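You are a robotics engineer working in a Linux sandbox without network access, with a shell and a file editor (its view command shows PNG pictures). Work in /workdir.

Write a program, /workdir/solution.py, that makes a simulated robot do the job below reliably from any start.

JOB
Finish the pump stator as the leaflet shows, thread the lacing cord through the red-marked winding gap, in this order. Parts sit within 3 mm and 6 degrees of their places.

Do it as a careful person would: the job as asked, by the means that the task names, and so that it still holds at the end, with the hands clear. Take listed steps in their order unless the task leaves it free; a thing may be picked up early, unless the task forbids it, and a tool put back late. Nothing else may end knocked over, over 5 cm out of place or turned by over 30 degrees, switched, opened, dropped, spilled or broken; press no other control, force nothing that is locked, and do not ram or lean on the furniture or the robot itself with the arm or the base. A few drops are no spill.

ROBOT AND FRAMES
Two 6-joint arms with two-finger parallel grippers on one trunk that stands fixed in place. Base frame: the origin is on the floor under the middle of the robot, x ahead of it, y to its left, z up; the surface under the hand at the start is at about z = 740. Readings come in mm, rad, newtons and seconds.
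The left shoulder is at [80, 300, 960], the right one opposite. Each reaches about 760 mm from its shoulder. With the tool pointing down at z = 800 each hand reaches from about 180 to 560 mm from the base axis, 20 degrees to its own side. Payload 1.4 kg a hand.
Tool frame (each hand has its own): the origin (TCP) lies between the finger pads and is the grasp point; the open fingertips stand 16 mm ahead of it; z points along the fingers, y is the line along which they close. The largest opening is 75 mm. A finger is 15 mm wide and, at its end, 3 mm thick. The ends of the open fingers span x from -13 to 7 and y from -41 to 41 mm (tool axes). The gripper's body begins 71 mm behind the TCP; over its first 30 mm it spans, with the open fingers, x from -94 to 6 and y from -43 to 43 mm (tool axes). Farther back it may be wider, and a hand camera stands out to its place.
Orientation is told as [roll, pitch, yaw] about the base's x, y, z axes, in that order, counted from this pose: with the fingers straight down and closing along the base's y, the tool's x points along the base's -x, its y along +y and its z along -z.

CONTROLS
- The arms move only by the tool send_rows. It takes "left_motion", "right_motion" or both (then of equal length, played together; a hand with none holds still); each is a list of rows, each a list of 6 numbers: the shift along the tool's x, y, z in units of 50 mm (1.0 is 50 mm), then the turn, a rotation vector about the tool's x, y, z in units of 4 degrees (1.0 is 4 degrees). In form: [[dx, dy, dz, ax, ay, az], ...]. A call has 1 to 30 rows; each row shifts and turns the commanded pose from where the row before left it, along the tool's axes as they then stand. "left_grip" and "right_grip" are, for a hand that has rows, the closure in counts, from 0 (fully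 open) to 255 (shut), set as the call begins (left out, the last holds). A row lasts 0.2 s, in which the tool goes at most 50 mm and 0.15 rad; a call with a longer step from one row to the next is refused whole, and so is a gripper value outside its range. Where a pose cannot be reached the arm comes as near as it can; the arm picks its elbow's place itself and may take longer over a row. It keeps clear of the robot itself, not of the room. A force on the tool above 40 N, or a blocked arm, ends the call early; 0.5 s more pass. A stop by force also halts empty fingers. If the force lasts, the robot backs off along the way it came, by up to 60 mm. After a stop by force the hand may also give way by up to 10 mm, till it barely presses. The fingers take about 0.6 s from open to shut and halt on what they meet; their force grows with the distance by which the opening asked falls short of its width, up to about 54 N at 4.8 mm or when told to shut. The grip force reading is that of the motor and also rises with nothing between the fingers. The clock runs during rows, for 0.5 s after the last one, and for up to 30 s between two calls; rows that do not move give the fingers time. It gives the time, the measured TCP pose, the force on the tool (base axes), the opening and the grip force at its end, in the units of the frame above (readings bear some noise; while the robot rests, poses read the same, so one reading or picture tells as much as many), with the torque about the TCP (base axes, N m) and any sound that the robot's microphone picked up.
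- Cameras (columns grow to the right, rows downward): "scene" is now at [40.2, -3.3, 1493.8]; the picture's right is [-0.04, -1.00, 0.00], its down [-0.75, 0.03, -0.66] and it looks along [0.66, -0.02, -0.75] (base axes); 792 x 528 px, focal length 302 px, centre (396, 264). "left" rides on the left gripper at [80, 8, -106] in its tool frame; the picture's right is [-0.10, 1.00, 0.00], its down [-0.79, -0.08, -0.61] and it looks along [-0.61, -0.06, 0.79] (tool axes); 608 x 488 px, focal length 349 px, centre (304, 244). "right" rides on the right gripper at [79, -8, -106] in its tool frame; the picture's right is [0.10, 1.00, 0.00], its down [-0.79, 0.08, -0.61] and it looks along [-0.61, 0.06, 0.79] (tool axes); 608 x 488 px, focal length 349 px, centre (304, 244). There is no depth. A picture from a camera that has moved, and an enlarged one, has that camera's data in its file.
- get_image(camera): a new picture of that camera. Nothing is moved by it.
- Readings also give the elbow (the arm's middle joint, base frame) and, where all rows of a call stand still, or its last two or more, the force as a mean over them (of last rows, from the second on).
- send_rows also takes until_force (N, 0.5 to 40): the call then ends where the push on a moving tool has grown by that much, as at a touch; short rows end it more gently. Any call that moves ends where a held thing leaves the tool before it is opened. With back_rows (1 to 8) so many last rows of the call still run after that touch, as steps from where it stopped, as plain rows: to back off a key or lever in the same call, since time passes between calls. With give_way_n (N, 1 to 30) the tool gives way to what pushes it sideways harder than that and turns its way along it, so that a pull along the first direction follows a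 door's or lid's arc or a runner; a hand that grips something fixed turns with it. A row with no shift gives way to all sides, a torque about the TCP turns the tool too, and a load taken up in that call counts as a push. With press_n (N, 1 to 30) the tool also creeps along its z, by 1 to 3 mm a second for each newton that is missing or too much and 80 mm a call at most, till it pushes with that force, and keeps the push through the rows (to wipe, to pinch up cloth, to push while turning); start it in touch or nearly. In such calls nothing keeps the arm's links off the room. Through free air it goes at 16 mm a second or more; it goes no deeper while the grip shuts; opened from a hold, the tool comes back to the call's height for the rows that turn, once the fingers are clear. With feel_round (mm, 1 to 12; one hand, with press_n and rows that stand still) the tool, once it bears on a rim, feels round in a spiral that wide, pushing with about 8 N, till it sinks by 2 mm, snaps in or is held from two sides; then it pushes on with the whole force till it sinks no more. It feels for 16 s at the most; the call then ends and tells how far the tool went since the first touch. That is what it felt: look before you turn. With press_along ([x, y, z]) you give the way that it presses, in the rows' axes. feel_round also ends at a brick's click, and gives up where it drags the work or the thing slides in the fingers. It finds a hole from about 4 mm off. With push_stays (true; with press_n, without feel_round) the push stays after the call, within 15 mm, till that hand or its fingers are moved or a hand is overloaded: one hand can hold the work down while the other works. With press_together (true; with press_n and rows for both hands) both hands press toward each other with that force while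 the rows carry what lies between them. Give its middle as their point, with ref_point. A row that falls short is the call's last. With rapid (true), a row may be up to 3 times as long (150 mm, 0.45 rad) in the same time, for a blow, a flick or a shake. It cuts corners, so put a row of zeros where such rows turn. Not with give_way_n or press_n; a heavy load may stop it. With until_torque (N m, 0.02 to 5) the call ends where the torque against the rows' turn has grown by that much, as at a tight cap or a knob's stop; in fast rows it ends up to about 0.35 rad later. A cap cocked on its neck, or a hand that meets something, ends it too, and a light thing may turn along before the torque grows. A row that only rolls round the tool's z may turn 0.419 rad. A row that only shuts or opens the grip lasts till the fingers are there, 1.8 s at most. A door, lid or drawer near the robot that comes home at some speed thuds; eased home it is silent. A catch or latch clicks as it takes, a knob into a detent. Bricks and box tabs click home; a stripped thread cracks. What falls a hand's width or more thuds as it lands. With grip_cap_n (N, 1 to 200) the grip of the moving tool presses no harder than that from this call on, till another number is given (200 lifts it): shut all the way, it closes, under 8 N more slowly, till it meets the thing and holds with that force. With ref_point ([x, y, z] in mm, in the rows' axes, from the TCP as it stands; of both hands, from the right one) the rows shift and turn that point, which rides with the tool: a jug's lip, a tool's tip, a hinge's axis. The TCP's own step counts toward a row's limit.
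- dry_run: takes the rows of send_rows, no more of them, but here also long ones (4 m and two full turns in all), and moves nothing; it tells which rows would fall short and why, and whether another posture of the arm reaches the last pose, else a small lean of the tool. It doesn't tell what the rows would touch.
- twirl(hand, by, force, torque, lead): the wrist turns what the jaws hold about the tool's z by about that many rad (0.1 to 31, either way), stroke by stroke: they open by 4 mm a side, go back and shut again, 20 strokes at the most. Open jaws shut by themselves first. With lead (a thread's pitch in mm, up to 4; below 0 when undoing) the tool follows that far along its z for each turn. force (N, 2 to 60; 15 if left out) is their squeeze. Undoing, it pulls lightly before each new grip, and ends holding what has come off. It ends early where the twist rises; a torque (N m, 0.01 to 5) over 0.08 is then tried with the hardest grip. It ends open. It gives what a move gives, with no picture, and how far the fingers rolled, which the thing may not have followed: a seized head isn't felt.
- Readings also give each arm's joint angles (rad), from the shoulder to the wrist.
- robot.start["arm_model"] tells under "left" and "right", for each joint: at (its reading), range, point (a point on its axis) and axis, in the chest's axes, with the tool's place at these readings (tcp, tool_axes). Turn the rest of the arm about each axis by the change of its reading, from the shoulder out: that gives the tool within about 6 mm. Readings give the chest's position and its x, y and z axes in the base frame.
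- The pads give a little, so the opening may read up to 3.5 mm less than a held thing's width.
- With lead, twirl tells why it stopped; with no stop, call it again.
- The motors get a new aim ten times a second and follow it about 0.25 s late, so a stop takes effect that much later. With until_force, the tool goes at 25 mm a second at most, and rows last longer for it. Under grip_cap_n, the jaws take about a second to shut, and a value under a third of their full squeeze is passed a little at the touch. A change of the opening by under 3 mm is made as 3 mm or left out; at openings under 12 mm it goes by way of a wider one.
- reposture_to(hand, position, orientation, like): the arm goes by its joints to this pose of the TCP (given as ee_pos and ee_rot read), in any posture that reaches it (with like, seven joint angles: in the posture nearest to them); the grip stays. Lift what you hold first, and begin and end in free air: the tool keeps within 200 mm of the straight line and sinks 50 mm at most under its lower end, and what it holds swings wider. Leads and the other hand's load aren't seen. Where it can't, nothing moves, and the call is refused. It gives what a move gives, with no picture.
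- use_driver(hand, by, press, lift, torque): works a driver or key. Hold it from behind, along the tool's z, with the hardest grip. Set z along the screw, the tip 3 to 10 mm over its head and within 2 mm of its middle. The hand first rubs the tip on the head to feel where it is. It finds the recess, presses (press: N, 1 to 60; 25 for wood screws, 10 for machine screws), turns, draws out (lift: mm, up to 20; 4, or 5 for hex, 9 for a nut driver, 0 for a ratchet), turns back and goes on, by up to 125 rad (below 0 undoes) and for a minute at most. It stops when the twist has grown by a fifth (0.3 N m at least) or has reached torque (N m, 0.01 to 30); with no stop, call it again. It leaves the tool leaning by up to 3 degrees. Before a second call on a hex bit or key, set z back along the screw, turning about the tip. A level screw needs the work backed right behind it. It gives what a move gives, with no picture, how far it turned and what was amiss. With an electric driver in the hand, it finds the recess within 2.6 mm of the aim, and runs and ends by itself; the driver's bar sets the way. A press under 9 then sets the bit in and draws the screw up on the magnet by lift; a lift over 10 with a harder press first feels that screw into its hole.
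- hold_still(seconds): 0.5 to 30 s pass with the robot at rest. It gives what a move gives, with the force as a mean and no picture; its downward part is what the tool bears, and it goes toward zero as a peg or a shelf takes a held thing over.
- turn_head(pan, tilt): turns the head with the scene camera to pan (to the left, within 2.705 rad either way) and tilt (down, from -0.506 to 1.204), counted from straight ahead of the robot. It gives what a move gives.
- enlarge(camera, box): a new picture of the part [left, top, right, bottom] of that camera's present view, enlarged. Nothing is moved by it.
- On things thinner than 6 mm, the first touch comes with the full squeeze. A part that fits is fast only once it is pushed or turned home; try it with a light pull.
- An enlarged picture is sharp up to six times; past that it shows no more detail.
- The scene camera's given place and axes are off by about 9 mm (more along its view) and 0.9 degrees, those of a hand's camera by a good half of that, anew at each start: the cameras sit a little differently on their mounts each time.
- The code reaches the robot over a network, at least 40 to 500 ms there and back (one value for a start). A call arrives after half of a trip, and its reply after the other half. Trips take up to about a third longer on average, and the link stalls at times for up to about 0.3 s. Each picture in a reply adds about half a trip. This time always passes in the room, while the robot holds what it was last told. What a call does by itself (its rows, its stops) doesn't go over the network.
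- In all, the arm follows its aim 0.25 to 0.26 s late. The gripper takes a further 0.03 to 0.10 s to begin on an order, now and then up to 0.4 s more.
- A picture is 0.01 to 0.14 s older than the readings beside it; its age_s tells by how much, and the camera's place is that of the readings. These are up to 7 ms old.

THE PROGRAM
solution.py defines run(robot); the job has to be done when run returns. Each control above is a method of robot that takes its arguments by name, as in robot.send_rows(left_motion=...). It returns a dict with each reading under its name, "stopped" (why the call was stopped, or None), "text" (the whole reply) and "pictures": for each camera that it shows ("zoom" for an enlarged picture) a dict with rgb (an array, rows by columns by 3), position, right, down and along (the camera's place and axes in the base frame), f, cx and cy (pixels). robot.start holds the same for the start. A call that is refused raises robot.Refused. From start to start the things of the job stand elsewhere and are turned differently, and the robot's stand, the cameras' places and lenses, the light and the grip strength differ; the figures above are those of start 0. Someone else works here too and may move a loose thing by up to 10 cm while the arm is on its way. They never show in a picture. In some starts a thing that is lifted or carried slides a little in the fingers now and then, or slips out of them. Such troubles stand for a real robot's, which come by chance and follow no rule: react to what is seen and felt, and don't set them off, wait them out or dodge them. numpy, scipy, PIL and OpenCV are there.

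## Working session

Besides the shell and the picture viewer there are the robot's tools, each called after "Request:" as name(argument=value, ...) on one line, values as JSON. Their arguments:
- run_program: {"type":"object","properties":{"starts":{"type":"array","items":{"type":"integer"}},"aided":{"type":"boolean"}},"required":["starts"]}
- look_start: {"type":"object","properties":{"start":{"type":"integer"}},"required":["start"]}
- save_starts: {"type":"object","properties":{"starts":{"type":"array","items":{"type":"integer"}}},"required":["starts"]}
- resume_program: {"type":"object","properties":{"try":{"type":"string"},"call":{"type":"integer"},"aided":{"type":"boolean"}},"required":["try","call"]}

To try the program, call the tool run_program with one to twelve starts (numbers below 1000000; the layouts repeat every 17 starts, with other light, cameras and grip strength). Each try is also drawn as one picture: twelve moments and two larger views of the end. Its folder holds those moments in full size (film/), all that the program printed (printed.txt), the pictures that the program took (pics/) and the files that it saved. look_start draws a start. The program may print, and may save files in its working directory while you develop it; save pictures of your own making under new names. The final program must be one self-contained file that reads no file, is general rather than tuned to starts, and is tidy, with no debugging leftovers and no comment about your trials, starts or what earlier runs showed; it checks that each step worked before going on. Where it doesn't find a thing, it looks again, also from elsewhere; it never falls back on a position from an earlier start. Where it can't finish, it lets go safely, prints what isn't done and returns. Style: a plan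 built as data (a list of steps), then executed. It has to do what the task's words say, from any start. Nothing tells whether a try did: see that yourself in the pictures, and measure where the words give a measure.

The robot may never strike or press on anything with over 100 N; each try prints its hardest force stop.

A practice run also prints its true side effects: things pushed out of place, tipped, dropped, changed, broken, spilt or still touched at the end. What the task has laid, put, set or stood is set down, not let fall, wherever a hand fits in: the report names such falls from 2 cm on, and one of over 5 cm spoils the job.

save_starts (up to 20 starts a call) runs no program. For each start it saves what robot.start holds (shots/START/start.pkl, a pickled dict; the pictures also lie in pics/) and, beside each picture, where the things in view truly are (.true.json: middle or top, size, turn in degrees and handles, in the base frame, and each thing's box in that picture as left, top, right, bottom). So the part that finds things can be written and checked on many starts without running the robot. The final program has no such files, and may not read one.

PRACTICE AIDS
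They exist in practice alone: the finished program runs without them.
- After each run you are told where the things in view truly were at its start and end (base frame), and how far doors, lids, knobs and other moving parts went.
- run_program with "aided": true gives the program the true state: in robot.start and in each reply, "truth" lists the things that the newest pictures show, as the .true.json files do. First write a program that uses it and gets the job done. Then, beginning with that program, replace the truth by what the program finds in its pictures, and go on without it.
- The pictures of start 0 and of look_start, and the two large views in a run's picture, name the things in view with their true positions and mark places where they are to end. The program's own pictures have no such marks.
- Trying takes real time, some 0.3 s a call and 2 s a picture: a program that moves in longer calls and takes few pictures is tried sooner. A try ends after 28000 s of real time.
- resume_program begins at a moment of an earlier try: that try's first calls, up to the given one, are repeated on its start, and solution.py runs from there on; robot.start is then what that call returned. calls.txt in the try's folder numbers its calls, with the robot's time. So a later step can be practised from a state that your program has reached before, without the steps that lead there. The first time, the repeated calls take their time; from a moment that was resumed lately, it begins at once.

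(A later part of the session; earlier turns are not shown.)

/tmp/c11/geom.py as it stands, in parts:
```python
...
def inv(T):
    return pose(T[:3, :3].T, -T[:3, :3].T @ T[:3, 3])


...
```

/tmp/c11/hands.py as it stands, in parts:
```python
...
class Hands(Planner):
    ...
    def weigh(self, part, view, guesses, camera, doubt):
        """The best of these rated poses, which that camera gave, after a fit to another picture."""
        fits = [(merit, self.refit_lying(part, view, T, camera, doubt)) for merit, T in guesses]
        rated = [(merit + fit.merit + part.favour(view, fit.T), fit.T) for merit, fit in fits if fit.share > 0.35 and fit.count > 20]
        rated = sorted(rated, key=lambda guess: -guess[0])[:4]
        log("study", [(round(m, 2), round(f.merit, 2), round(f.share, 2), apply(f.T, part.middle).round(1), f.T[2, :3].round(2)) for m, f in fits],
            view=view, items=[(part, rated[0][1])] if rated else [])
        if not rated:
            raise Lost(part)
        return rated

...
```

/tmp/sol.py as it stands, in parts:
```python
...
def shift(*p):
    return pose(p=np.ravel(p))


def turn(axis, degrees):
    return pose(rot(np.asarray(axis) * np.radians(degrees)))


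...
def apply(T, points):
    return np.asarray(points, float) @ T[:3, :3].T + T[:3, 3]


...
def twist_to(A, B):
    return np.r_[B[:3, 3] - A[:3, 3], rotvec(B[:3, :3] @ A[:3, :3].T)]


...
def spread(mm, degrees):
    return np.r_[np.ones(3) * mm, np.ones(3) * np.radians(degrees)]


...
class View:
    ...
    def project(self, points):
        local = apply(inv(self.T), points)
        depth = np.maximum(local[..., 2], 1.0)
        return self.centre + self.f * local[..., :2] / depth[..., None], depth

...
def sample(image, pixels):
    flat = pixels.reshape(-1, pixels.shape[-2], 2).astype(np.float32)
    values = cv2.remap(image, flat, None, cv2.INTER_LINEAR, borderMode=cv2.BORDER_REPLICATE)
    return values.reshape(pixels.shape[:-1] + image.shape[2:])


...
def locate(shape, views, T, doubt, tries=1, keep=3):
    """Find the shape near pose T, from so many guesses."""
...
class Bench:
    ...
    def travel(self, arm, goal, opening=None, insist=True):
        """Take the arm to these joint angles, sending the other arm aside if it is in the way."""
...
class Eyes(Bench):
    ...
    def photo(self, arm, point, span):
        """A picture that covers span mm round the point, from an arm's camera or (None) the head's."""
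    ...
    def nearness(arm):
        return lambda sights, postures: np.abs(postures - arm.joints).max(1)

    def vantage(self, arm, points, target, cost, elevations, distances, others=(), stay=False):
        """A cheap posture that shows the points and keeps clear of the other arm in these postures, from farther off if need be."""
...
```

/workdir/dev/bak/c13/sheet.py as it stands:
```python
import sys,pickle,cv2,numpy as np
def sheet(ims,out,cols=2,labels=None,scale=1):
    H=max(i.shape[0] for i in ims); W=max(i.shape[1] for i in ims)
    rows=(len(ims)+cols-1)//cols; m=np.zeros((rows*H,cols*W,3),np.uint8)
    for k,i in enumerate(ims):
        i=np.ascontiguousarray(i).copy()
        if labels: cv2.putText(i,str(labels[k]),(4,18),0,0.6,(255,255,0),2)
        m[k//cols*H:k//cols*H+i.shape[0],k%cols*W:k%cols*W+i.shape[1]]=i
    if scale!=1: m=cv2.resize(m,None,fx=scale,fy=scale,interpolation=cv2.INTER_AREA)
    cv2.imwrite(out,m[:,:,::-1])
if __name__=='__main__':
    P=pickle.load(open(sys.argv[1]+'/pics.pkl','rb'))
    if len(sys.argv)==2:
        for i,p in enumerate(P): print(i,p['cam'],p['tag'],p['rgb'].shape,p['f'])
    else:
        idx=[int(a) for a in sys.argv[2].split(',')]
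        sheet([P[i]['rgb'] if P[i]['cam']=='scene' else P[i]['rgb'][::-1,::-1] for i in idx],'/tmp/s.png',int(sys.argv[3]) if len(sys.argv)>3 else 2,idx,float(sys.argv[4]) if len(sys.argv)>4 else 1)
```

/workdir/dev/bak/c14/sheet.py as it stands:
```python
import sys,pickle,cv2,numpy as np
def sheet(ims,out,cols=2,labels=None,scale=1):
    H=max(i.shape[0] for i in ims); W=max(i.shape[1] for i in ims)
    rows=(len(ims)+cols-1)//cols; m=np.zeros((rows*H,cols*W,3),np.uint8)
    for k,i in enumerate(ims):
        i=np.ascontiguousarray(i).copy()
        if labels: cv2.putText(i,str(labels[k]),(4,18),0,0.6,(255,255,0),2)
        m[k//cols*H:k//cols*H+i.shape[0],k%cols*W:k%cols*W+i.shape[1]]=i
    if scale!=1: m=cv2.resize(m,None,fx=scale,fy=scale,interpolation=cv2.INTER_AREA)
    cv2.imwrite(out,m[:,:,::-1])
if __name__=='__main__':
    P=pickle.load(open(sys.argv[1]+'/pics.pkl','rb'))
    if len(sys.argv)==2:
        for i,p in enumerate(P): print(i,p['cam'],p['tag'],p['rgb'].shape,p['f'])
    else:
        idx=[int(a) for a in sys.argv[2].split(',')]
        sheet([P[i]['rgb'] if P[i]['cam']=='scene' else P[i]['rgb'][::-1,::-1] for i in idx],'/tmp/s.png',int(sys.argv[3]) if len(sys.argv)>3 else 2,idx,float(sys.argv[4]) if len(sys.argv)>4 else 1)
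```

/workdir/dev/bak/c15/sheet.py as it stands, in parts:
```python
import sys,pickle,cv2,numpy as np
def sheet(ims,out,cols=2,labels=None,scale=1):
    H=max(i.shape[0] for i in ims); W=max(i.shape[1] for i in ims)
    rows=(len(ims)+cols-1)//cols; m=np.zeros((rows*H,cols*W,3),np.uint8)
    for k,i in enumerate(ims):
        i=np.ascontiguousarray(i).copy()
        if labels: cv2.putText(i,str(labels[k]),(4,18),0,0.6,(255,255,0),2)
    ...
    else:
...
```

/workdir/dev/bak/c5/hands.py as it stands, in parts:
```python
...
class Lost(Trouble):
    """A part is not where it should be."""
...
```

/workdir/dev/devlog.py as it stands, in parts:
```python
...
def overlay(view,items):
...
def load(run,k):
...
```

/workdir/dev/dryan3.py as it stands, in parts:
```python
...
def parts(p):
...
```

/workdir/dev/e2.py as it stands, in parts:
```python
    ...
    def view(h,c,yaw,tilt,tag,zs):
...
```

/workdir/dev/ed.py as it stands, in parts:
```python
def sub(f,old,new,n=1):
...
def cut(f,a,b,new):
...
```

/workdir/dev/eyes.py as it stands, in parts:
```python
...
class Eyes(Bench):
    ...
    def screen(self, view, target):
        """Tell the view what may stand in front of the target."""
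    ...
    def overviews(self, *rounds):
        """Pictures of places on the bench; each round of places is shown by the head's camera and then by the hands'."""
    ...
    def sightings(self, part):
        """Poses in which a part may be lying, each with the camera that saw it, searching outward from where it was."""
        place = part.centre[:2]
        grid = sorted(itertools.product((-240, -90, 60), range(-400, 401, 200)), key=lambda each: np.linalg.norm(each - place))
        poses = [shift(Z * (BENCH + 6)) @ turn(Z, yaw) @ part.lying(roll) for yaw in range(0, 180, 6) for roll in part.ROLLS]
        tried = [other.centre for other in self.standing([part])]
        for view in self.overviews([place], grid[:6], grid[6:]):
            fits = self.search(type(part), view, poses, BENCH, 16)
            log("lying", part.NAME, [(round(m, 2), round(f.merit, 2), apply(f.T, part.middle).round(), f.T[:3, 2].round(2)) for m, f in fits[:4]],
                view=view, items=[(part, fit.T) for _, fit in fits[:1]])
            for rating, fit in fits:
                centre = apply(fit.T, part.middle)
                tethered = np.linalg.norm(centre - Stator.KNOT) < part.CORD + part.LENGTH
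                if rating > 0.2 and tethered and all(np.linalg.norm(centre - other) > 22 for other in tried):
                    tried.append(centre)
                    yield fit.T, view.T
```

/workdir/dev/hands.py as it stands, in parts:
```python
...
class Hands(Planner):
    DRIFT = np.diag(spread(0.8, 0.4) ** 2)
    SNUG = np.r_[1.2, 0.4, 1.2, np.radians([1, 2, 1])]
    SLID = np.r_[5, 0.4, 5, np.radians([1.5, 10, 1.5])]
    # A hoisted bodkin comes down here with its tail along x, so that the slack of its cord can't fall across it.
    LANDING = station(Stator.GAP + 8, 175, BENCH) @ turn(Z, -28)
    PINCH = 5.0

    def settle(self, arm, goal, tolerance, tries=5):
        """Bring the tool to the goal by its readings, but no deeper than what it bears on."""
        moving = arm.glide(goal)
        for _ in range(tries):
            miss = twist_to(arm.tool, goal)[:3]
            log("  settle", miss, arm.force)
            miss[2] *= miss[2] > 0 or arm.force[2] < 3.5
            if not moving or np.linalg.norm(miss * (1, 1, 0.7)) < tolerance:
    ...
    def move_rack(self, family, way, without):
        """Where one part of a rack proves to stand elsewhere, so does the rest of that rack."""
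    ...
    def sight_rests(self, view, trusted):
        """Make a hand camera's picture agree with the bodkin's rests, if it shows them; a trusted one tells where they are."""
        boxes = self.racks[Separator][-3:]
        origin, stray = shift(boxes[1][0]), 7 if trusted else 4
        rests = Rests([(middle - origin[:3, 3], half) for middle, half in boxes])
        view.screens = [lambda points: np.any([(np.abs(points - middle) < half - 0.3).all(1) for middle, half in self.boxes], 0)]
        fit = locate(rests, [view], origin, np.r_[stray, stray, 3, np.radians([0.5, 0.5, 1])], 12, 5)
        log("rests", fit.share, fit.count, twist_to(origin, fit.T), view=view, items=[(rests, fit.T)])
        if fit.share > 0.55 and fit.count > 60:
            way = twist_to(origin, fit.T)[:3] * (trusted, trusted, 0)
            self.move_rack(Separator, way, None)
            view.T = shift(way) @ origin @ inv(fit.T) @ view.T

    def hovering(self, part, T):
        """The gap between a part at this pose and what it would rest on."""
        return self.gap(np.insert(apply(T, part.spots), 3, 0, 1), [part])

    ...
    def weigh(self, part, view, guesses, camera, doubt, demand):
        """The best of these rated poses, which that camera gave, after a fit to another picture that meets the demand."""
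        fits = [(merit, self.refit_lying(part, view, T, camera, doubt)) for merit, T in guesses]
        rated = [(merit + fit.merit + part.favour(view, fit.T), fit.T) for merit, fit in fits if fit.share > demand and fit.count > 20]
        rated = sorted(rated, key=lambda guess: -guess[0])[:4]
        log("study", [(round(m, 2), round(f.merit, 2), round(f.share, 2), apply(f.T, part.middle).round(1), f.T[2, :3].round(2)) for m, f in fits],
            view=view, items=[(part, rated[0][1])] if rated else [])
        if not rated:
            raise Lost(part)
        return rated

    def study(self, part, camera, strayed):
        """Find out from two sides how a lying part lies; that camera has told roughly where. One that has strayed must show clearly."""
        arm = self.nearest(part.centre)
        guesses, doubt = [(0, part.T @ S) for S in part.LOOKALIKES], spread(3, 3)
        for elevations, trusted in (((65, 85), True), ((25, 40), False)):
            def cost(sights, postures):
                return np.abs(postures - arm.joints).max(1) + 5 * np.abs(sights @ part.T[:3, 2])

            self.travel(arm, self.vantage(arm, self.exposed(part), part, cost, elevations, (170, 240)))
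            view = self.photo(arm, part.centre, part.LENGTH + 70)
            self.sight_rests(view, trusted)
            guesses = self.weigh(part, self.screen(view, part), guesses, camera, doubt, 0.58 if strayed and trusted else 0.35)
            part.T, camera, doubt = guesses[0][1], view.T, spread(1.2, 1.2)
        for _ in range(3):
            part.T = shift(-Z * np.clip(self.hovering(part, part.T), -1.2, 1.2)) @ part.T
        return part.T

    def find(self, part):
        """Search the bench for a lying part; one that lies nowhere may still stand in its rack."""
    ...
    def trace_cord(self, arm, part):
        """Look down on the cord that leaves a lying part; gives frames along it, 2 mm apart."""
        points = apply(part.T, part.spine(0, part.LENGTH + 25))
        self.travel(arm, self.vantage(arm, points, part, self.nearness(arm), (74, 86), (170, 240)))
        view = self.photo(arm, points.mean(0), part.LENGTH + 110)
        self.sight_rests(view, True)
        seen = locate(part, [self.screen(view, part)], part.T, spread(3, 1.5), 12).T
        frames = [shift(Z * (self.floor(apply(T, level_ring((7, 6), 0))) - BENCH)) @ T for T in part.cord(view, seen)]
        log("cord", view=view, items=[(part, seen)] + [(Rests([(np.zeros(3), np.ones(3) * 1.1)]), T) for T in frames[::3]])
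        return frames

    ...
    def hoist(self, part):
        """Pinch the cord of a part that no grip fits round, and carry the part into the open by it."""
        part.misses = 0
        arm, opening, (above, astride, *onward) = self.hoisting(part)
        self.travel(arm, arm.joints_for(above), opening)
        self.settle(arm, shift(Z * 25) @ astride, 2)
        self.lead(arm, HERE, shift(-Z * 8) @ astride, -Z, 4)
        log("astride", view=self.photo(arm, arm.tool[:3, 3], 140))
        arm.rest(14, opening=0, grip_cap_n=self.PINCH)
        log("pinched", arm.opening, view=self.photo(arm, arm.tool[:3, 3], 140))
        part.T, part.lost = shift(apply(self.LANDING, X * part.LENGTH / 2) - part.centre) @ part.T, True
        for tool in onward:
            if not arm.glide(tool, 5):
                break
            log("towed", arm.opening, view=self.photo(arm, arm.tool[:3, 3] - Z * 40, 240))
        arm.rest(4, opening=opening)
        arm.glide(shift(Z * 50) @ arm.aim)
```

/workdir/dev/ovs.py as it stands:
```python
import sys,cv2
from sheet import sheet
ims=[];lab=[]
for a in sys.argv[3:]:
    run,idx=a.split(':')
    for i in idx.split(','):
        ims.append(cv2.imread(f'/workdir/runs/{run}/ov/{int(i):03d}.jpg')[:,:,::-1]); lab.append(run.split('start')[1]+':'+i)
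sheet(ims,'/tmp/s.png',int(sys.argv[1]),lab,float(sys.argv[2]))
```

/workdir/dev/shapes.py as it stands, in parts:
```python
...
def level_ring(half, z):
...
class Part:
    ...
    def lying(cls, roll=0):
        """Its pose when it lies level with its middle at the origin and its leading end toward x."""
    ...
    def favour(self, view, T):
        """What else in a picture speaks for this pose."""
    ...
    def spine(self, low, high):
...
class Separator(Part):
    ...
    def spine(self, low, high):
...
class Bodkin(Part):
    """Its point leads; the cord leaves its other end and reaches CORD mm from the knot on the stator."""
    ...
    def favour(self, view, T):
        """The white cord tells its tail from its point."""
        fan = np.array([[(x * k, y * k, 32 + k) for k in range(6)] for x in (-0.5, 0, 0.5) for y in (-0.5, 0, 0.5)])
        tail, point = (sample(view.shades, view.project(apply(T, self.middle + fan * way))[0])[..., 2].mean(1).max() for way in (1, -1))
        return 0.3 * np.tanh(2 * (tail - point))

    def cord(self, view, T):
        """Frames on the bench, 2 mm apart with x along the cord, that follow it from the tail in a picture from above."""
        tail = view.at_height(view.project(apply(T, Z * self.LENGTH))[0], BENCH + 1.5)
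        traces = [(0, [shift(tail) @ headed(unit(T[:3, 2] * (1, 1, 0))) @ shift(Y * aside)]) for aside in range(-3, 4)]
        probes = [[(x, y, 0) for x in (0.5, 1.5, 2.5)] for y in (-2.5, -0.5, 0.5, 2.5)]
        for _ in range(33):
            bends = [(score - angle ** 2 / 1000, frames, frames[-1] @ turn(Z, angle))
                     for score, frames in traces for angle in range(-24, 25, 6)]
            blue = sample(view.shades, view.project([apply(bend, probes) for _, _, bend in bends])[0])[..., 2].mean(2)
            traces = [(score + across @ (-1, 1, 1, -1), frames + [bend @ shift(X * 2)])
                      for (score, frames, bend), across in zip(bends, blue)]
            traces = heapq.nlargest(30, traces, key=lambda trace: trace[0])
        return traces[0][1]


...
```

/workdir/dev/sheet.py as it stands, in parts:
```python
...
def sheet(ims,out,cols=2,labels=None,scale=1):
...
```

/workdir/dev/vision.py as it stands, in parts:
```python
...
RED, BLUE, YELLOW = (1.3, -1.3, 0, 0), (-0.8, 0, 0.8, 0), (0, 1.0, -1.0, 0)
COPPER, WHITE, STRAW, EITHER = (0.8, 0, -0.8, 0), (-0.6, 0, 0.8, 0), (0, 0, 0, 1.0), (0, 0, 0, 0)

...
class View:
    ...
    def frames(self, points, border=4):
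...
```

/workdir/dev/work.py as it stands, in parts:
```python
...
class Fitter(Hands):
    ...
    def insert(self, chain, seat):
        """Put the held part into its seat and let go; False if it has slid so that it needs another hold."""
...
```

```bash
cd /workdir; grep -E "study" runs/058_start101/log.txt | grep -E "ov(30|149|151)\]" | sed 's/(0, /\n(0, /g' | cut -c1-120; cd dev; ./py ovs.py 3 0.9 058_start101:28,30,71,110,149,151
```

```text
  399 c77 t237 study [
(0, (0.33), (0.37), ([-190.7, -178.8,  -88.5]), ([1.  , 0.01, 0.01])), 
(0, (0.25), (0.23), ([-188.2, -178.4,  -90. ]), ([ 0.01, -1.  ,  0.  ])), 
(0, (0.36), (0.37), ([-189.9, -178.5,  -88.4]), ([-1.  , -0.  ,  0.02])), 
(0, (0.25), (0.25), ([-188.2, -178.3,  -90.1]), ([-0.02,  1.  ,  0.01])), 
(0, (0.38), (0.42), ([-193.6, -180.7,  -87.1]), ([ 1.  , -0.  ,  0.01])), 
(0, (0.24), (0.21), ([-189.8, -179.1,  -88.9]), ([-0.03, -1.  ,  0.02])), 
(0, (0.31), (0.29), ([-190.7, -179.3,  -87.7]), ([-1.,  0., -0.])), 
(0, (0.26), (0.26), ([-190.6, -179.1,  -87.4]), ([-0.  ,  1.  ,  0.03]))] [ov30]
  798 c259 t621 study [
(0, (0.41), (0.52), ([-190.9, -178.5,  -87.4]), ([ 1.  , -0.  ,  0.01])), 
(0, (0.23), (0.26), ([-188.6, -177.9,  -89.3]), ([ 0.01, -1.  ,  0.03])), 
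(0, (0.46), (0.58), ([-190.8, -178.5,  -87.4]), ([-1.  ,  0.  ,  0.01])), 
(0, (0.23), (0.24), ([-191.8, -179.4,  -86.8]), ([-0.01,  1.  , -0.04])), 
(0, (0.45), (0.48), ([-194.8, -180.2,  -86.9]), ([ 1.  , -0.  , -0.01])), 
(0, (0.24), (0.24), ([-190.2, -178.2,  -87.6]), ([-0.01, -1.  ,  0.03])), 
(0, (0.38), (0.48), ([-191.2, -178.7,  -87.2]), ([-1.  , -0.  , -0.01])), 
(0, (0.26), (0.28), ([-190.6, -178.4,  -87.3]), ([0.  , 1.  , 0.03]))] [ov149]
  804 c261 t631 study [((0.73), (0.66), (0.72), ([-192.3, -175.8,  -96.5]), ([-1.  , -0.  , -0.01]))] [ov151]
```

View /tmp/s.png

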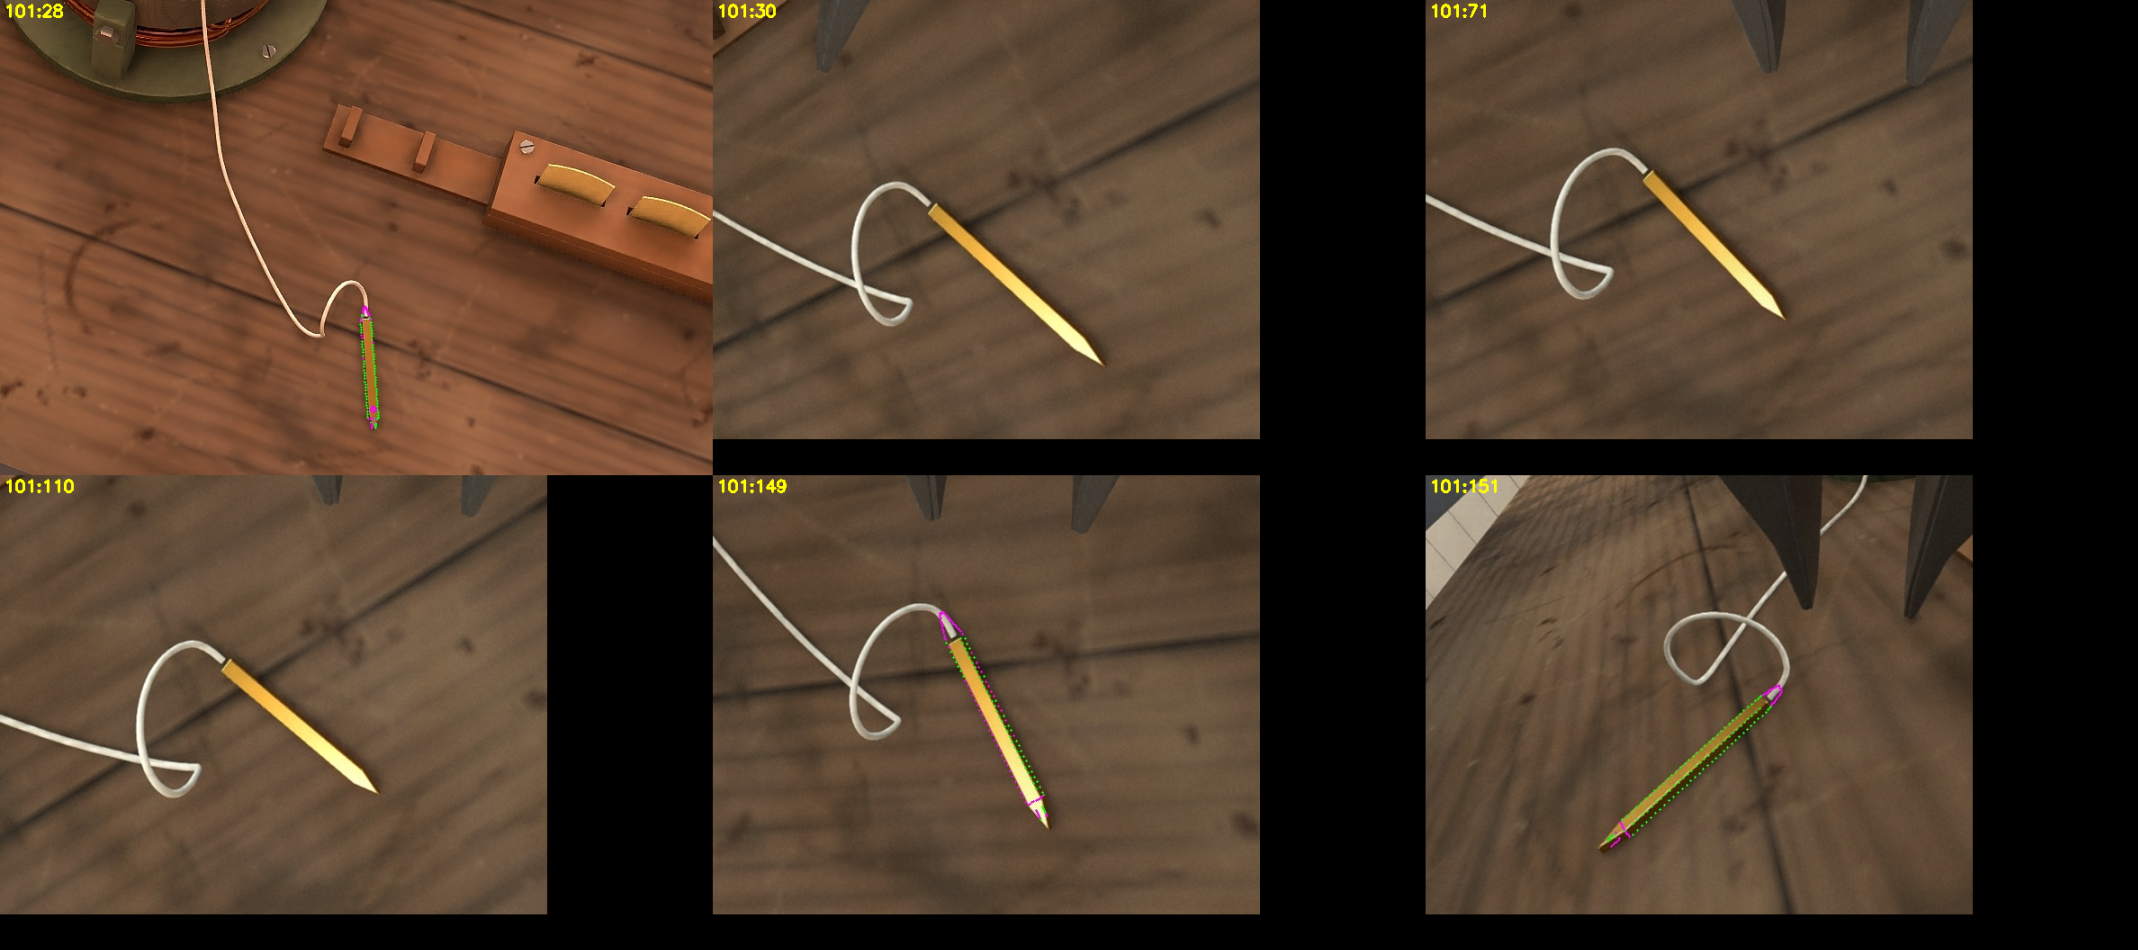

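```bash
cd /workdir/dev; ls ../runs/058_start101/pics | sed -n '30,40p'; cat ../runs/058_start101/pics/077*.json | head -c 600; echo; cat > cue.py <<'E'
import devlog,json,glob,sys
devlog.STATE['offline']=1
from job import *
def pic(run,c):
    f=glob.glob(f'/workdir/runs/{run}/pics/{c:03d}_*.png')[0]; d=json.load(open(f[:-4]+'.json'))
    return d,cv2.imread(f)[:,:,::-1]
print(pic('058_start101',77)[0])
E
./py cue.py
```

```text
036_zoom.png
041_zoom.json
041_zoom.png
042_zoom.json
042_zoom.png
043_zoom.json
043_zoom.png
044_zoom.json
044_zoom.png
048_zoom.json
048_zoom.png
{"position": [480.8, -94.9, 858.7], "right": [-0.4913, -0.871, -0.0011], "down": [-0.5585, 0.3141, 0.7678], "along": [-0.6683, 0.3777, -0.6407], "f": 349.4, "cx": 304.0, "cy": 244.0, "age_s": 0.016}
{'position': [480.8, -94.9, 858.7], 'right': [-0.4913, -0.871, -0.0011], 'down': [-0.5585, 0.3141, 0.7678], 'along': [-0.6683, 0.3777, -0.6407], 'f': 349.4, 'cx': 304.0, 'cy': 244.0, 'age_s': 0.016}
```

```bash
cd /workdir/dev; python3 - <<'E'
import sys; sys.path.insert(0,'.')
from ed import *
cut('shapes.py','''        fan = np.array([[(x * k, y * k, 32 + k)''','''        return 0.3 * np.tanh(2 * (tail - point))''','''        ways = [turn(axis, angle)[:3, 2] for axis in (X, Y) for angle in range(-60, 61, 6)]
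        arcs = self.middle + np.multiply.outer(range(3, 12), ways)
        blues = (sample(view.shades, view.project(apply(T, self.middle + arcs * way))[0])[..., 2] for way in (1, -1))
        tail, point = (np.median(blue.max(1)) for blue in blues)
''')
E
sed -n '/def favour(self, view, T):/,+9p' shapes.py | tail -12; cat ed.py; grep -n "CUE" *.py | grep -v -E "^(e[0-9]|old|t_|dry|feas)" | cut -c1-160; sed -n '/^class Gap/,/^class Planner/p' grips.py | head -60; sed -n '/^class Seat/,/^class Slot/p' grips.py
```

```text
    def spine(self, low, high):
        return line(Z * low, Z * high, 3)
    def favour(self, view, T):
        """The white cord tells its tail from its point."""
        ways = [turn(axis, angle)[:3, 2] for axis in (X, Y) for angle in range(-60, 61, 6)]
        arcs = self.middle + np.multiply.outer(range(3, 12), ways)
        blues = (sample(view.shades, view.project(apply(T, self.middle + arcs * way))[0])[..., 2] for way in (1, -1))
        tail, point = (np.median(blue.max(1)) for blue in blues)
        return 0.3 * np.tanh(2 * (tail - point))

    def cord(self, view, T):
        """Frames on the bench, 2 mm apart with x along the cord, that follow it from the tail in a picture from above."""
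def sub(f,old,new,n=1):
    s=open(f).read(); assert s.count(old)>=1,(f,old); open(f,'w').write(s.replace(old,new,n))
def cut(f,a,b,new):
    s=open(f).read(); i=s.index(a); j=s.index(b,i) if b else len(s); open(f,'w').write(s[:i]+new+s[j:])
eyes.py:165:        shape, slopes, guesses = kind(HERE), slopes_of(view, kind.CUE), []
eyes.py:172:            edges = edges[(edges[:, 2] > floor - 0.5) & (edges[:, 9:] == kind.CUE).all(1)]
shapes.py:160:        return contour(self.CORNERS, eye, self.CUE)
shapes.py:183:    NAME, CUE, HALF, LENGTH = "slot wedge", (1.0, -1.4, 0, 0), (1.5, 4.5), 62.0
shapes.py:199:        return np.vstack([contour(self.CORNERS, eye, self.CUE, (1.5, 0.3)), *rims])
shapes.py:209:    NAME, CUE, COLOUR = "blue sleeve", BLUE, "blue"
shapes.py:213:    NAME, CUE, COLOUR, SURE = "yellow sleeve", YELLOW, "yellow", 0.36
shapes.py:217:    NAME, CUE, COLOUR, SURE = "red sleeve", RED, "red", 0.55
shapes.py:223:    NAME, CUE, HALF, LENGTH = "phase separator", STRAW, (0.5, 17.0), 28.0
shapes.py:245:        return outline(self.pieces, eye, self.CUE)
shapes.py:255:    NAME, CUE, HALF, LENGTH, CORD = "lacing bodkin", YELLOW, (1.5, 2.5), 58.0, 270.0
shapes.py:272:        rows = [contour(self.CORNERS, eye, self.CUE, (1.5, 0.6)), flanks(eye, np.zeros(3), 0.95, 60, 63, WHITE, 0.5)]
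class Gap(Seat):
    """The bodkin's place in the marked gap, with its eye at the stack's rim."""

    kind, STROKE, LEAST, DROP, PLAY = Bodkin, Bodkin.LENGTH, 6, 21, 1.5
    ASTRAY, FORCE, RETREAT, LOOSE = 3.5, 7, 17, np.r_[2.5, 2.5, 0.4, np.radians([0.5, 0.5, 4])]

    def __init__(self):
        self.name, self.out = "bodkin in the marked gap", station(Stator.GAP)[:3, 0]
        self.T = station(Stator.GAP, Stator.OUTSIDE - Bodkin.LENGTH, 6.5) @ turn(Y, 90)
        self.ways = [(self.T @ turn(Z, roll), 0) for roll in range(0, 360, 90)]
        self.aside, neck, waist = np.cross(Z, self.out), shift(self.out * Stator.SLOT), shift(self.out * 47.5)
        self.rests = [waist @ turn(Z, yaw) @ inv(waist) @ shift(-Z * drop) @ self.over(self.T, lift) @ turn(Z, roll)
                      for lift in range(-7, 27, 3) for roll, drop in ((0, 5), (90, 4), (180, 5))
                      for yaw in (0, -4.5, 4.5, -10, 10, -17, 17, -24, 24) if abs(yaw) < 12 or lift < 9]
        # Its point may also ride on one of the wedges beside the gap.
        self.rests += [shift(self.aside * side * 5.5 + Z * 11.5) @ neck @ turn(Z, -side * yaw) @ turn(self.aside, pitch)
                       @ inv(neck) @ shift(-Z * 6.5) @ self.over(self.T, lift)
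                       for side in (-1, 1) for yaw in (-4, 3, 10) for pitch in (18, 21.5) for lift in range(-3, 10, 3)]

    def remedy(self, part):
        aside = apply(part.T, Z * 8) @ self.aside
        if part.T[2, 3] > Stator.WEDGE_TOP:
            aside = 11 * np.sign(part.centre @ self.aside)
        elif abs(aside) < 6 or self.offset(part.T)[0] > 10:
            return None
        return -np.sign(aside) * self.aside, apply(part.T, part.spine(6, 15)), shift(-aside * self.aside) @ part.T


# The (arm, hold) pairs in turn, the pose that the last one leads to, the lift at which it lets go,
# and the part to begin with at its pose.
Chain = collections.namedtuple("Chain", "links way lift part start", defaults=(None, None, None))


class Planner(Eyes):
class Seat:
    """Where a part belongs. Lifts are counted from its pose T along out, the way by which it comes in.

    It enters at STROKE, aimed within PLAY; ENTRY deeper it is within ASTRAY of the middle, unless it has gone past.
    It is let go between LEAST and DROP, and the hand goes back by RETREAT. FORCE tells that it bears on something.
    ways are the poses, with their costs, in which it may be brought; rests are those in which it may then be found.
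    The other hand's camera helps once it has been tried ALONE times, or where its own doesn't show the part's ends.
    """

    ENTRY, ASTRAY, FORCE, RETREAT, LOOSE, ALONE = 8, 3.0, 3.5, 40, spread(0.8, 2), 0
    out, part, arm, watched, released = Z, None, None, False, np.inf

    def over(self, way, lift):
        return shift(self.out * lift) @ way

    def find(self, views):
        """The pose in which these pictures show its part at rest, no farther out than where it was let go, or None."""
        rests = [T for T in self.rests if self.offset(T)[0] < self.released + 4]
        likely = sorted(rests, key=lambda T: -refine(self.part, views, T, self.LOOSE, (8, 4)).merit)[:8]
        fit = max((refine(self.part, views, T, self.LOOSE, (8, 5, 3, 2)) for T in likely), key=lambda fit: fit.merit)
        log("SEATED", fit.share, fit.count, twist_to(HERE, inv(self.T) @ fit.T))
        return fit.T if fit.share > 0.45 and fit.count >= 20 else None

    def remedy(self, part):
        """The way, the points and the goal of the push that sets the part right, if it needs one."""
        if self.offset(part.T)[0] > 2.8:
            return -Z, apply(part.T, level_ring(np.multiply(part.HALF, 0.7), part.LENGTH)), self.T
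        return None

    def offset(self, T):
        """The lift of this pose, and how far its middle line misses the mouth's middle."""
        lift = (T[:3, 3] - self.T[:3, 3]) @ self.out
        miss = apply(T, Z * max(self.STROKE - lift, 0)) - self.T[:3, 3]
        return lift, miss - miss @ self.out * self.out


class Slot(Seat):
```

```bash
cd /workdir/dev; python3 - <<'E'
import sys; sys.path.insert(0,'.')
from ed import *
sub('vision.py','''COPPER, WHITE, STRAW, EITHER = (0.8, 0, -0.8, 0), (-0.6, 0, 0.8, 0), (0, 0, 0, 1.0), (0, 0, 0, 0)''',
'''COPPER, BRASS = (0.8, 0, -0.8, 0), (0, 1.0, -1.0, 0.5)
WHITE, STRAW, EITHER = (-0.6, 0, 0.8, 0), (0, 0, 0, 1.0), (0, 0, 0, 0)''')
sub('shapes.py','"lacing bodkin", YELLOW','"lacing bodkin", BRASS')
cut('hands.py','''        rated = [(merit + fit.merit + part.favour''','''        rated = sorted(rated, key''','''        rated = [(merit + fit.merit + part.favour(view, fit.T), fit.T) for merit, fit in fits if fit.share > 0.35 and fit.count > 20]
''')
sub('hands.py','''        if not rated:
            raise Lost(part)
        return rated''','''        if not rated or max(fit.share for _, fit in fits) < demand:
            raise Lost(part)
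        return rated''')
sub('hands.py','0.58 if strayed and trusted else 0.35)','0.58 * (strayed and trusted))')
cut('hands.py','''        points = apply(part.T, part.spine(0, part.LENGTH + 25))''','''        self.sight_rests(view, True)
        seen''','''        points = np.vstack([part.tail + level_ring((42, 42), 22), part.T[:3, 3] + Z * 22])
        self.travel(arm, self.vantage(arm, points, part, self.nearness(arm), (74, 86), (190, 260)))
        view = self.photo(arm, points.mean(0), part.LENGTH + 110)
''')
sub('hands.py','''for T in part.cord(view, seen)]
''','''for T in part.cord(view, seen)]
''')
sub('shapes.py','''        return traces[0][1]
''','''        return list(itertools.takewhile(lambda frame: view.frames(frame[:3, 3], 10), traces[0][1]))
''')
sub('hands.py','''    PINCH = 5.0
''','')
sub('hands.py','grip_cap_n=self.PINCH','grip_cap_n=5')
E
cat > drive.json <<'E'
{"all":{"limit":9000,"skip":[5,6,7,8,9,10,11,12,13,14,15,16]},
"101":{"resume":["058_start101",134],"stop":18,"after":"b=job.parts[-1]\nfor k in range(4): job.find(b)"}}
E
```

```text
(no output)
```

Request:
resume_program(try="058_start101", call=134, aided=true)

```text
start 101: the program ran to its end; ended at 488 s after 61 calls; force stops 0; side effects: none; picture: runs/060_start101/film.png
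truly, at the start (base frame, mm): slot wedge middle [446.0, 465.0, 779.0], turned -90.0 degrees; slot wedge middle [446.0, 429.0, 779.0], turned -90.0 degrees; slot wedge middle [446.0, 393.0, 779.0], turned -90.0 degrees; slot wedge middle [446.0, 357.0, 779.0], turned -90.0 degrees; slot wedge middle [446.0, 321.0, 779.0], turned -90.0 degrees; slot wedge middle [446.0, 285.0, 779.0], turned -90.0 degrees; phase separator middle [425.0, -100.0, 766.0], turned -90.0 degrees; phase separator middle [425.0, -148.0, 766.0], turned -90.0 degrees; phase separator middle [425.0, -196.0, 766.0], turned -90.0 degrees; red lead sleeve middle [425.0, -282.0, 782.0], turned -90.0 degrees; yellow lead sleeve middle [425.0, -319.0, 782.0], turned -90.0 degrees; blue lead sleeve middle [425.0, -245.0, 782.0], turned -90.0 degrees; lacing cord middle [406.0, 47.0, 772.0]; red-marked winding gap top [454.0, 104.0, 843.0], turned -45.0 degrees; lacing bodkin middle [443.0, -6.0, 742.0], turned -90.0 degrees; pump stator leaflet middle [758.0, 133.0, 873.0], turned -85.0 degrees
truly, at the end (base frame, mm): slot wedge middle [446.0, 465.0, 779.0], turned -90.0 degrees; slot wedge middle [446.0, 429.0, 779.0], turned -90.0 degrees; slot wedge middle [446.0, 393.0, 779.0], turned -90.0 degrees; slot wedge middle [446.0, 357.0, 779.0], turned -90.0 degrees; slot wedge middle [446.0, 321.0, 779.0], turned -90.0 degrees; slot wedge middle [446.0, 285.0, 779.0], turned -90.0 degrees; phase separator middle [425.0, -100.0, 766.0], turned -90.0 degrees; phase separator middle [425.0, -148.0, 766.0], turned -90.0 degrees; phase separator middle [425.0, -196.0, 766.0], turned -90.0 degrees; red lead sleeve middle [425.0, -282.0, 782.0], turned -90.0 degrees; yellow lead sleeve middle [425.0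, -319.0, 782.0], turned -90.0 degrees; blue lead sleeve middle [425.0, -245.0, 782.0], turned -90.0 degrees; lacing cord middle [377.0, 56.0, 775.0]; red-marked winding gap top [454.0, 104.0, 843.0], turned -45.0 degrees; blue patch lead middle [500.0, 649.0, 743.0]; yellow patch lead middle [400.0, 649.0, 743.0]
exception
```

```bash
cd /workdir; grep -E "study|TRUTH|Error|Lost" runs/060_start101/log.txt | grep -v "(0, 0.0, 0.0" | sed 's/(0, (/\n(0, (/g' | cut -c1-120 | head -30; tail -3 runs/060_start101/log.txt | cut -c1-200
```

```text
  197 c139 t367 study [
(0, (0.35), (0.44), ([-191.9, -178.6,  -87.5]), ([ 1.  , -0.01,  0.01])), 
(0, (0.46), (0.46), ([-192.8, -178.7,  -87.5]), ([ 0.04, -1.  ,  0.01])), 
(0, (0.39), (0.48), ([-191.9, -178.6,  -87.7]), ([-1.  ,  0.01,  0.02])), 
(0, (0.43), (0.44), ([-192.9, -178.7,  -87.4]), ([-0.04,  1.  ,  0.01])), 
(0, (0.4), (0.43), ([-194.8, -180.2,  -86.5]), ([ 1.  ,  0.01, -0.01])), 
(0, (0.41), (0.45), ([-192.9, -178.9,  -87. ]), ([-0.04, -1.  , -0.01])), 
(0, (0.37), (0.42), ([-190.9, -178.1,  -87.8]), ([-1.  , -0.01, -0.01])), 
(0, (0.41), (0.46), ([-192.7, -178.8,  -87.2]), ([ 0.04,  1.  , -0.01]))] [ov3]
  240 c158 t410 study [
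(0, (0.24), (0.24), ([-224.9, -191. ,  -89.2]), ([ 1.  , -0.  , -0.09])), 
(0, (0.26), (0.23), ([-224.7, -190.9,  -89.1]), ([-0.  , -1.  , -0.09])), 
(0, (0.27), (0.26), ([-224.9, -191. ,  -89.2]), ([-1.  , -0.  , -0.09])), 
(0, (0.23), (0.19), ([-224.8, -190.8,  -89.1]), ([ 0.  ,  1.  , -0.09])), 
(0, (0.26), (0.26), ([-227. , -191.3,  -89.7]), ([1.  , 0.  , 0.07])), 
(0, (0.2), (0.21), ([-226.8, -191.2,  -89.7]), ([ 0.  , -1.  ,  0.07])), 
(0, (0.29), (0.28), ([-226.9, -191.1,  -89.7]), ([-1.  , -0.  ,  0.07])), 
(0, (0.22), (0.19), ([-225.8, -191. ,  -89.1]), ([0.  , 1.  , 0.07]))] [ov17]
    raise Lost(part)
arm.Lost: the lacing bodkin is not where it should be
    raise Lost(part)
arm.Lost: the lacing bodkin is not where it should be
 
```

```bash
cd /workdir/dev; cat > cue.py <<'E'
import devlog,json,glob,sys
devlog.STATE['offline']=1
from job import *
from sheet import sheet
v=devlog.load('060_start101',3); v.screens=[]
print(v.T[:3,3],v.f,v.size)
ims=[];lab=[]
for cue in (YELLOW,BRASS):
  Bodkin.CUE=cue
  for roll in (0,180,90):
    T=shift(-194,-180,-93.5)@turn(Z,201)@Bodkin.lying(roll)
    b=Bodkin(T)
    f=locate(b,[v],T,np.r_[5,5,12,np.radians([3,3,3])],24)
    print(cue,roll,round(f.share,2),round(f.merit,2),apply(f.T,b.middle),f.T[2,:3],b.favour(v,f.T))
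    ims.append(devlog.overlay(v,[(b,f.T)])[150:450,200:500]); lab.append(str(roll))
sheet(ims,'/tmp/s.png',3,lab,1.8)
E
./py cue.py
```

```text
[-156.11 -266.51  124.37] 836.0 [608 488]
(0, 1.0, -1.0, 0) 0 0.69 0.63 [-200.58 -178.53  -94.77] [ 1.    0.02 -0.01] 0.28721407
(0, 1.0, -1.0, 0) 180 0.79 0.72 [-200.59 -178.47  -94.91] [-1.   -0.02 -0.01] 0.28733832
(0, 1.0, -1.0, 0) 90 0.47 0.44 [-198.86 -180.22  -89.21] [-0.01 -1.   -0.  ] 0.28719866
(0, 1.0, -1.0, 0.5) 0 0.64 0.58 [-200.01 -178.73  -93.91] [ 1.    0.03 -0.01] 0.28681925
(0, 1.0, -1.0, 0.5) 180 0.72 0.64 [-200.01 -178.73  -93.91] [-1.   -0.03 -0.01] 0.28681925
(0, 1.0, -1.0, 0.5) 90 0.52 0.52 [-200.43 -178.49  -93.86] [-0.03 -1.   -0.01] 0.28785807
```

View /tmp/s.png

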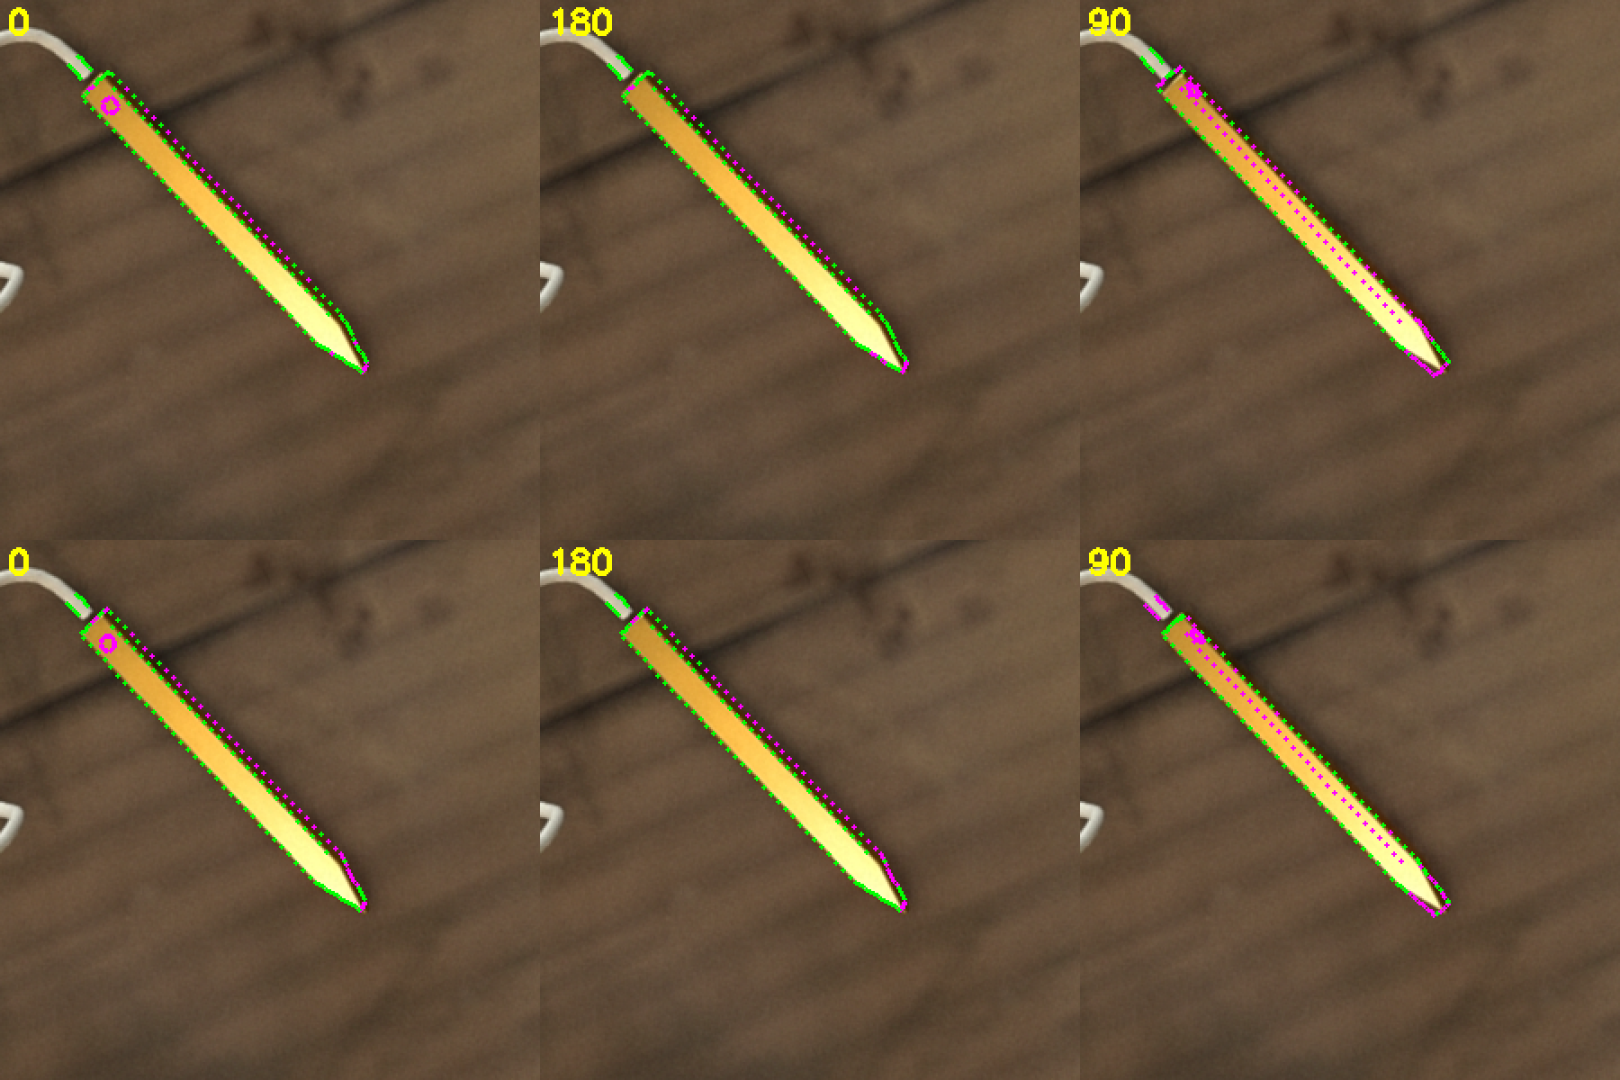

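```bash
cd /workdir/dev; python3 - <<'E'
import sys; sys.path.insert(0,'.')
from ed import *
sub('vision.py','''COPPER, BRASS = (0.8, 0, -0.8, 0), (0, 1.0, -1.0, 0.5)
WHITE, STRAW, EITHER = (-0.6, 0, 0.8, 0), (0, 0, 0, 1.0), (0, 0, 0, 0)''','''COPPER, WHITE, STRAW, EITHER = (0.8, 0, -0.8, 0), (-0.6, 0, 0.8, 0), (0, 0, 0, 1.0), (0, 0, 0, 0)''')
sub('shapes.py','"lacing bodkin", BRASS','"lacing bodkin", YELLOW')
cut('hands.py','''        if fit.share > 0.55 and fit.count > 60:
            way = twist_to(origin''','''    def hovering''','''        if fit.share < 0.55 or fit.count < 60:
            return False
        way = twist_to(origin, fit.T)[:3] * (trusted, trusted, 0)
        self.move_rack(Separator, way, None)
        view.T = shift(way) @ origin @ inv(fit.T) @ view.T
        return True

''')
sub('hands.py','''        guesses, doubt = [(0, part.T @ S) for S in part.LOOKALIKES], spread(3, 3)
        for elevations, trusted in (((65, 85), True), ((25, 40), False)):''','''        guesses = [(0, part.T @ S) for S in part.LOOKALIKES]
        for elevations, first in (((65, 85), True), ((25, 40), False)):''')
cut('hands.py','''            self.sight_rests(view, trusted)
            guesses''','''        for _ in range(3):
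            part.T = shift(-Z * np.clip''','''            agrees = self.sight_rests(view, first)
            doubt = spread(6, 3) if first else spread(1.2 if agrees else 3.5, 1.2)
            guesses = self.weigh(part, self.screen(view, part), guesses, camera, doubt, 0.58 * (strayed and first))
            part.T, camera = guesses[0][1], view.T
''')
sub('eyes.py','''        for view in self.overviews([place], grid[:6], grid[6:]):
''','''        for view in self.overviews([place], grid[:6], grid[6:]):
''')
E
cat > drive.json <<'E'
{"all":{"limit":9000,"light":1,"skip":[5,6,7,8,9,10,11,12,13,14,15,16]},
"101":{"resume":["058_start101",134],"stop":18,"after":"b=job.parts[-1]\nfor k in range(4): job.find(b)"}}
E
```

```text
(no output)
```

Request:
resume_program(try="058_start101", call=134, aided=true)

```text
start 101: the program ran to its end; ended at 431 s after 18 calls; force stops 0; side effects: ws sleeve blue is still touched; picture: runs/061_start101/film.png
truly, at the start (base frame, mm): slot wedge middle [446.0, 465.0, 779.0], turned -90.0 degrees; slot wedge middle [446.0, 429.0, 779.0], turned -90.0 degrees; slot wedge middle [446.0, 393.0, 779.0], turned -90.0 degrees; slot wedge middle [446.0, 357.0, 779.0], turned -90.0 degrees; slot wedge middle [446.0, 321.0, 779.0], turned -90.0 degrees; slot wedge middle [446.0, 285.0, 779.0], turned -90.0 degrees; phase separator middle [425.0, -100.0, 766.0], turned -90.0 degrees; phase separator middle [425.0, -148.0, 766.0], turned -90.0 degrees; phase separator middle [425.0, -196.0, 766.0], turned -90.0 degrees; red lead sleeve middle [425.0, -282.0, 782.0], turned -90.0 degrees; yellow lead sleeve middle [425.0, -319.0, 782.0], turned -90.0 degrees; blue lead sleeve middle [425.0, -245.0, 782.0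], turned -90.0 degrees; lacing cord middle [406.0, 47.0, 772.0]; red-marked winding gap top [454.0, 104.0, 843.0], turned -45.0 degrees; lacing bodkin middle [443.0, -6.0, 742.0], turned -90.0 degrees; pump stator leaflet middle [758.0, 133.0, 873.0], turned -85.0 degrees
truly, at the end (base frame, mm): slot wedge middle [446.0, 465.0, 779.0], turned -90.0 degrees; slot wedge middle [446.0, 429.0, 779.0], turned -90.0 degrees; slot wedge middle [446.0, 393.0, 779.0], turned -90.0 degrees; slot wedge middle [446.0, 357.0, 779.0], turned -90.0 degrees; slot wedge middle [446.0, 321.0, 779.0], turned -90.0 degrees; slot wedge middle [446.0, 285.0, 779.0], turned -90.0 degrees; phase separator middle [425.0, -100.0, 766.0], turned -90.0 degrees; lacing cord middle [377.0, 56.0, 775.0]; red-marked winding gap top [454.0, 104.0, 843.0], turned -45.0 degrees; lacing bodkin middle [301.0, -35.0, 741.0], turned 21.0 degrees; yellow patch lead middle [400.0, 649.0, 743.0]; blue patch lead middle [500.0, 649.0, 743.0]; yellow plug middle [374.0, 760.0, 746.0], turned 0.0 degrees; yellow plug middle [426.0, 760.0, 746.0], turned 0.0 degrees; blue plug middle [474.0, 760.0, 746.0], turned 0.0 degrees
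exception
```

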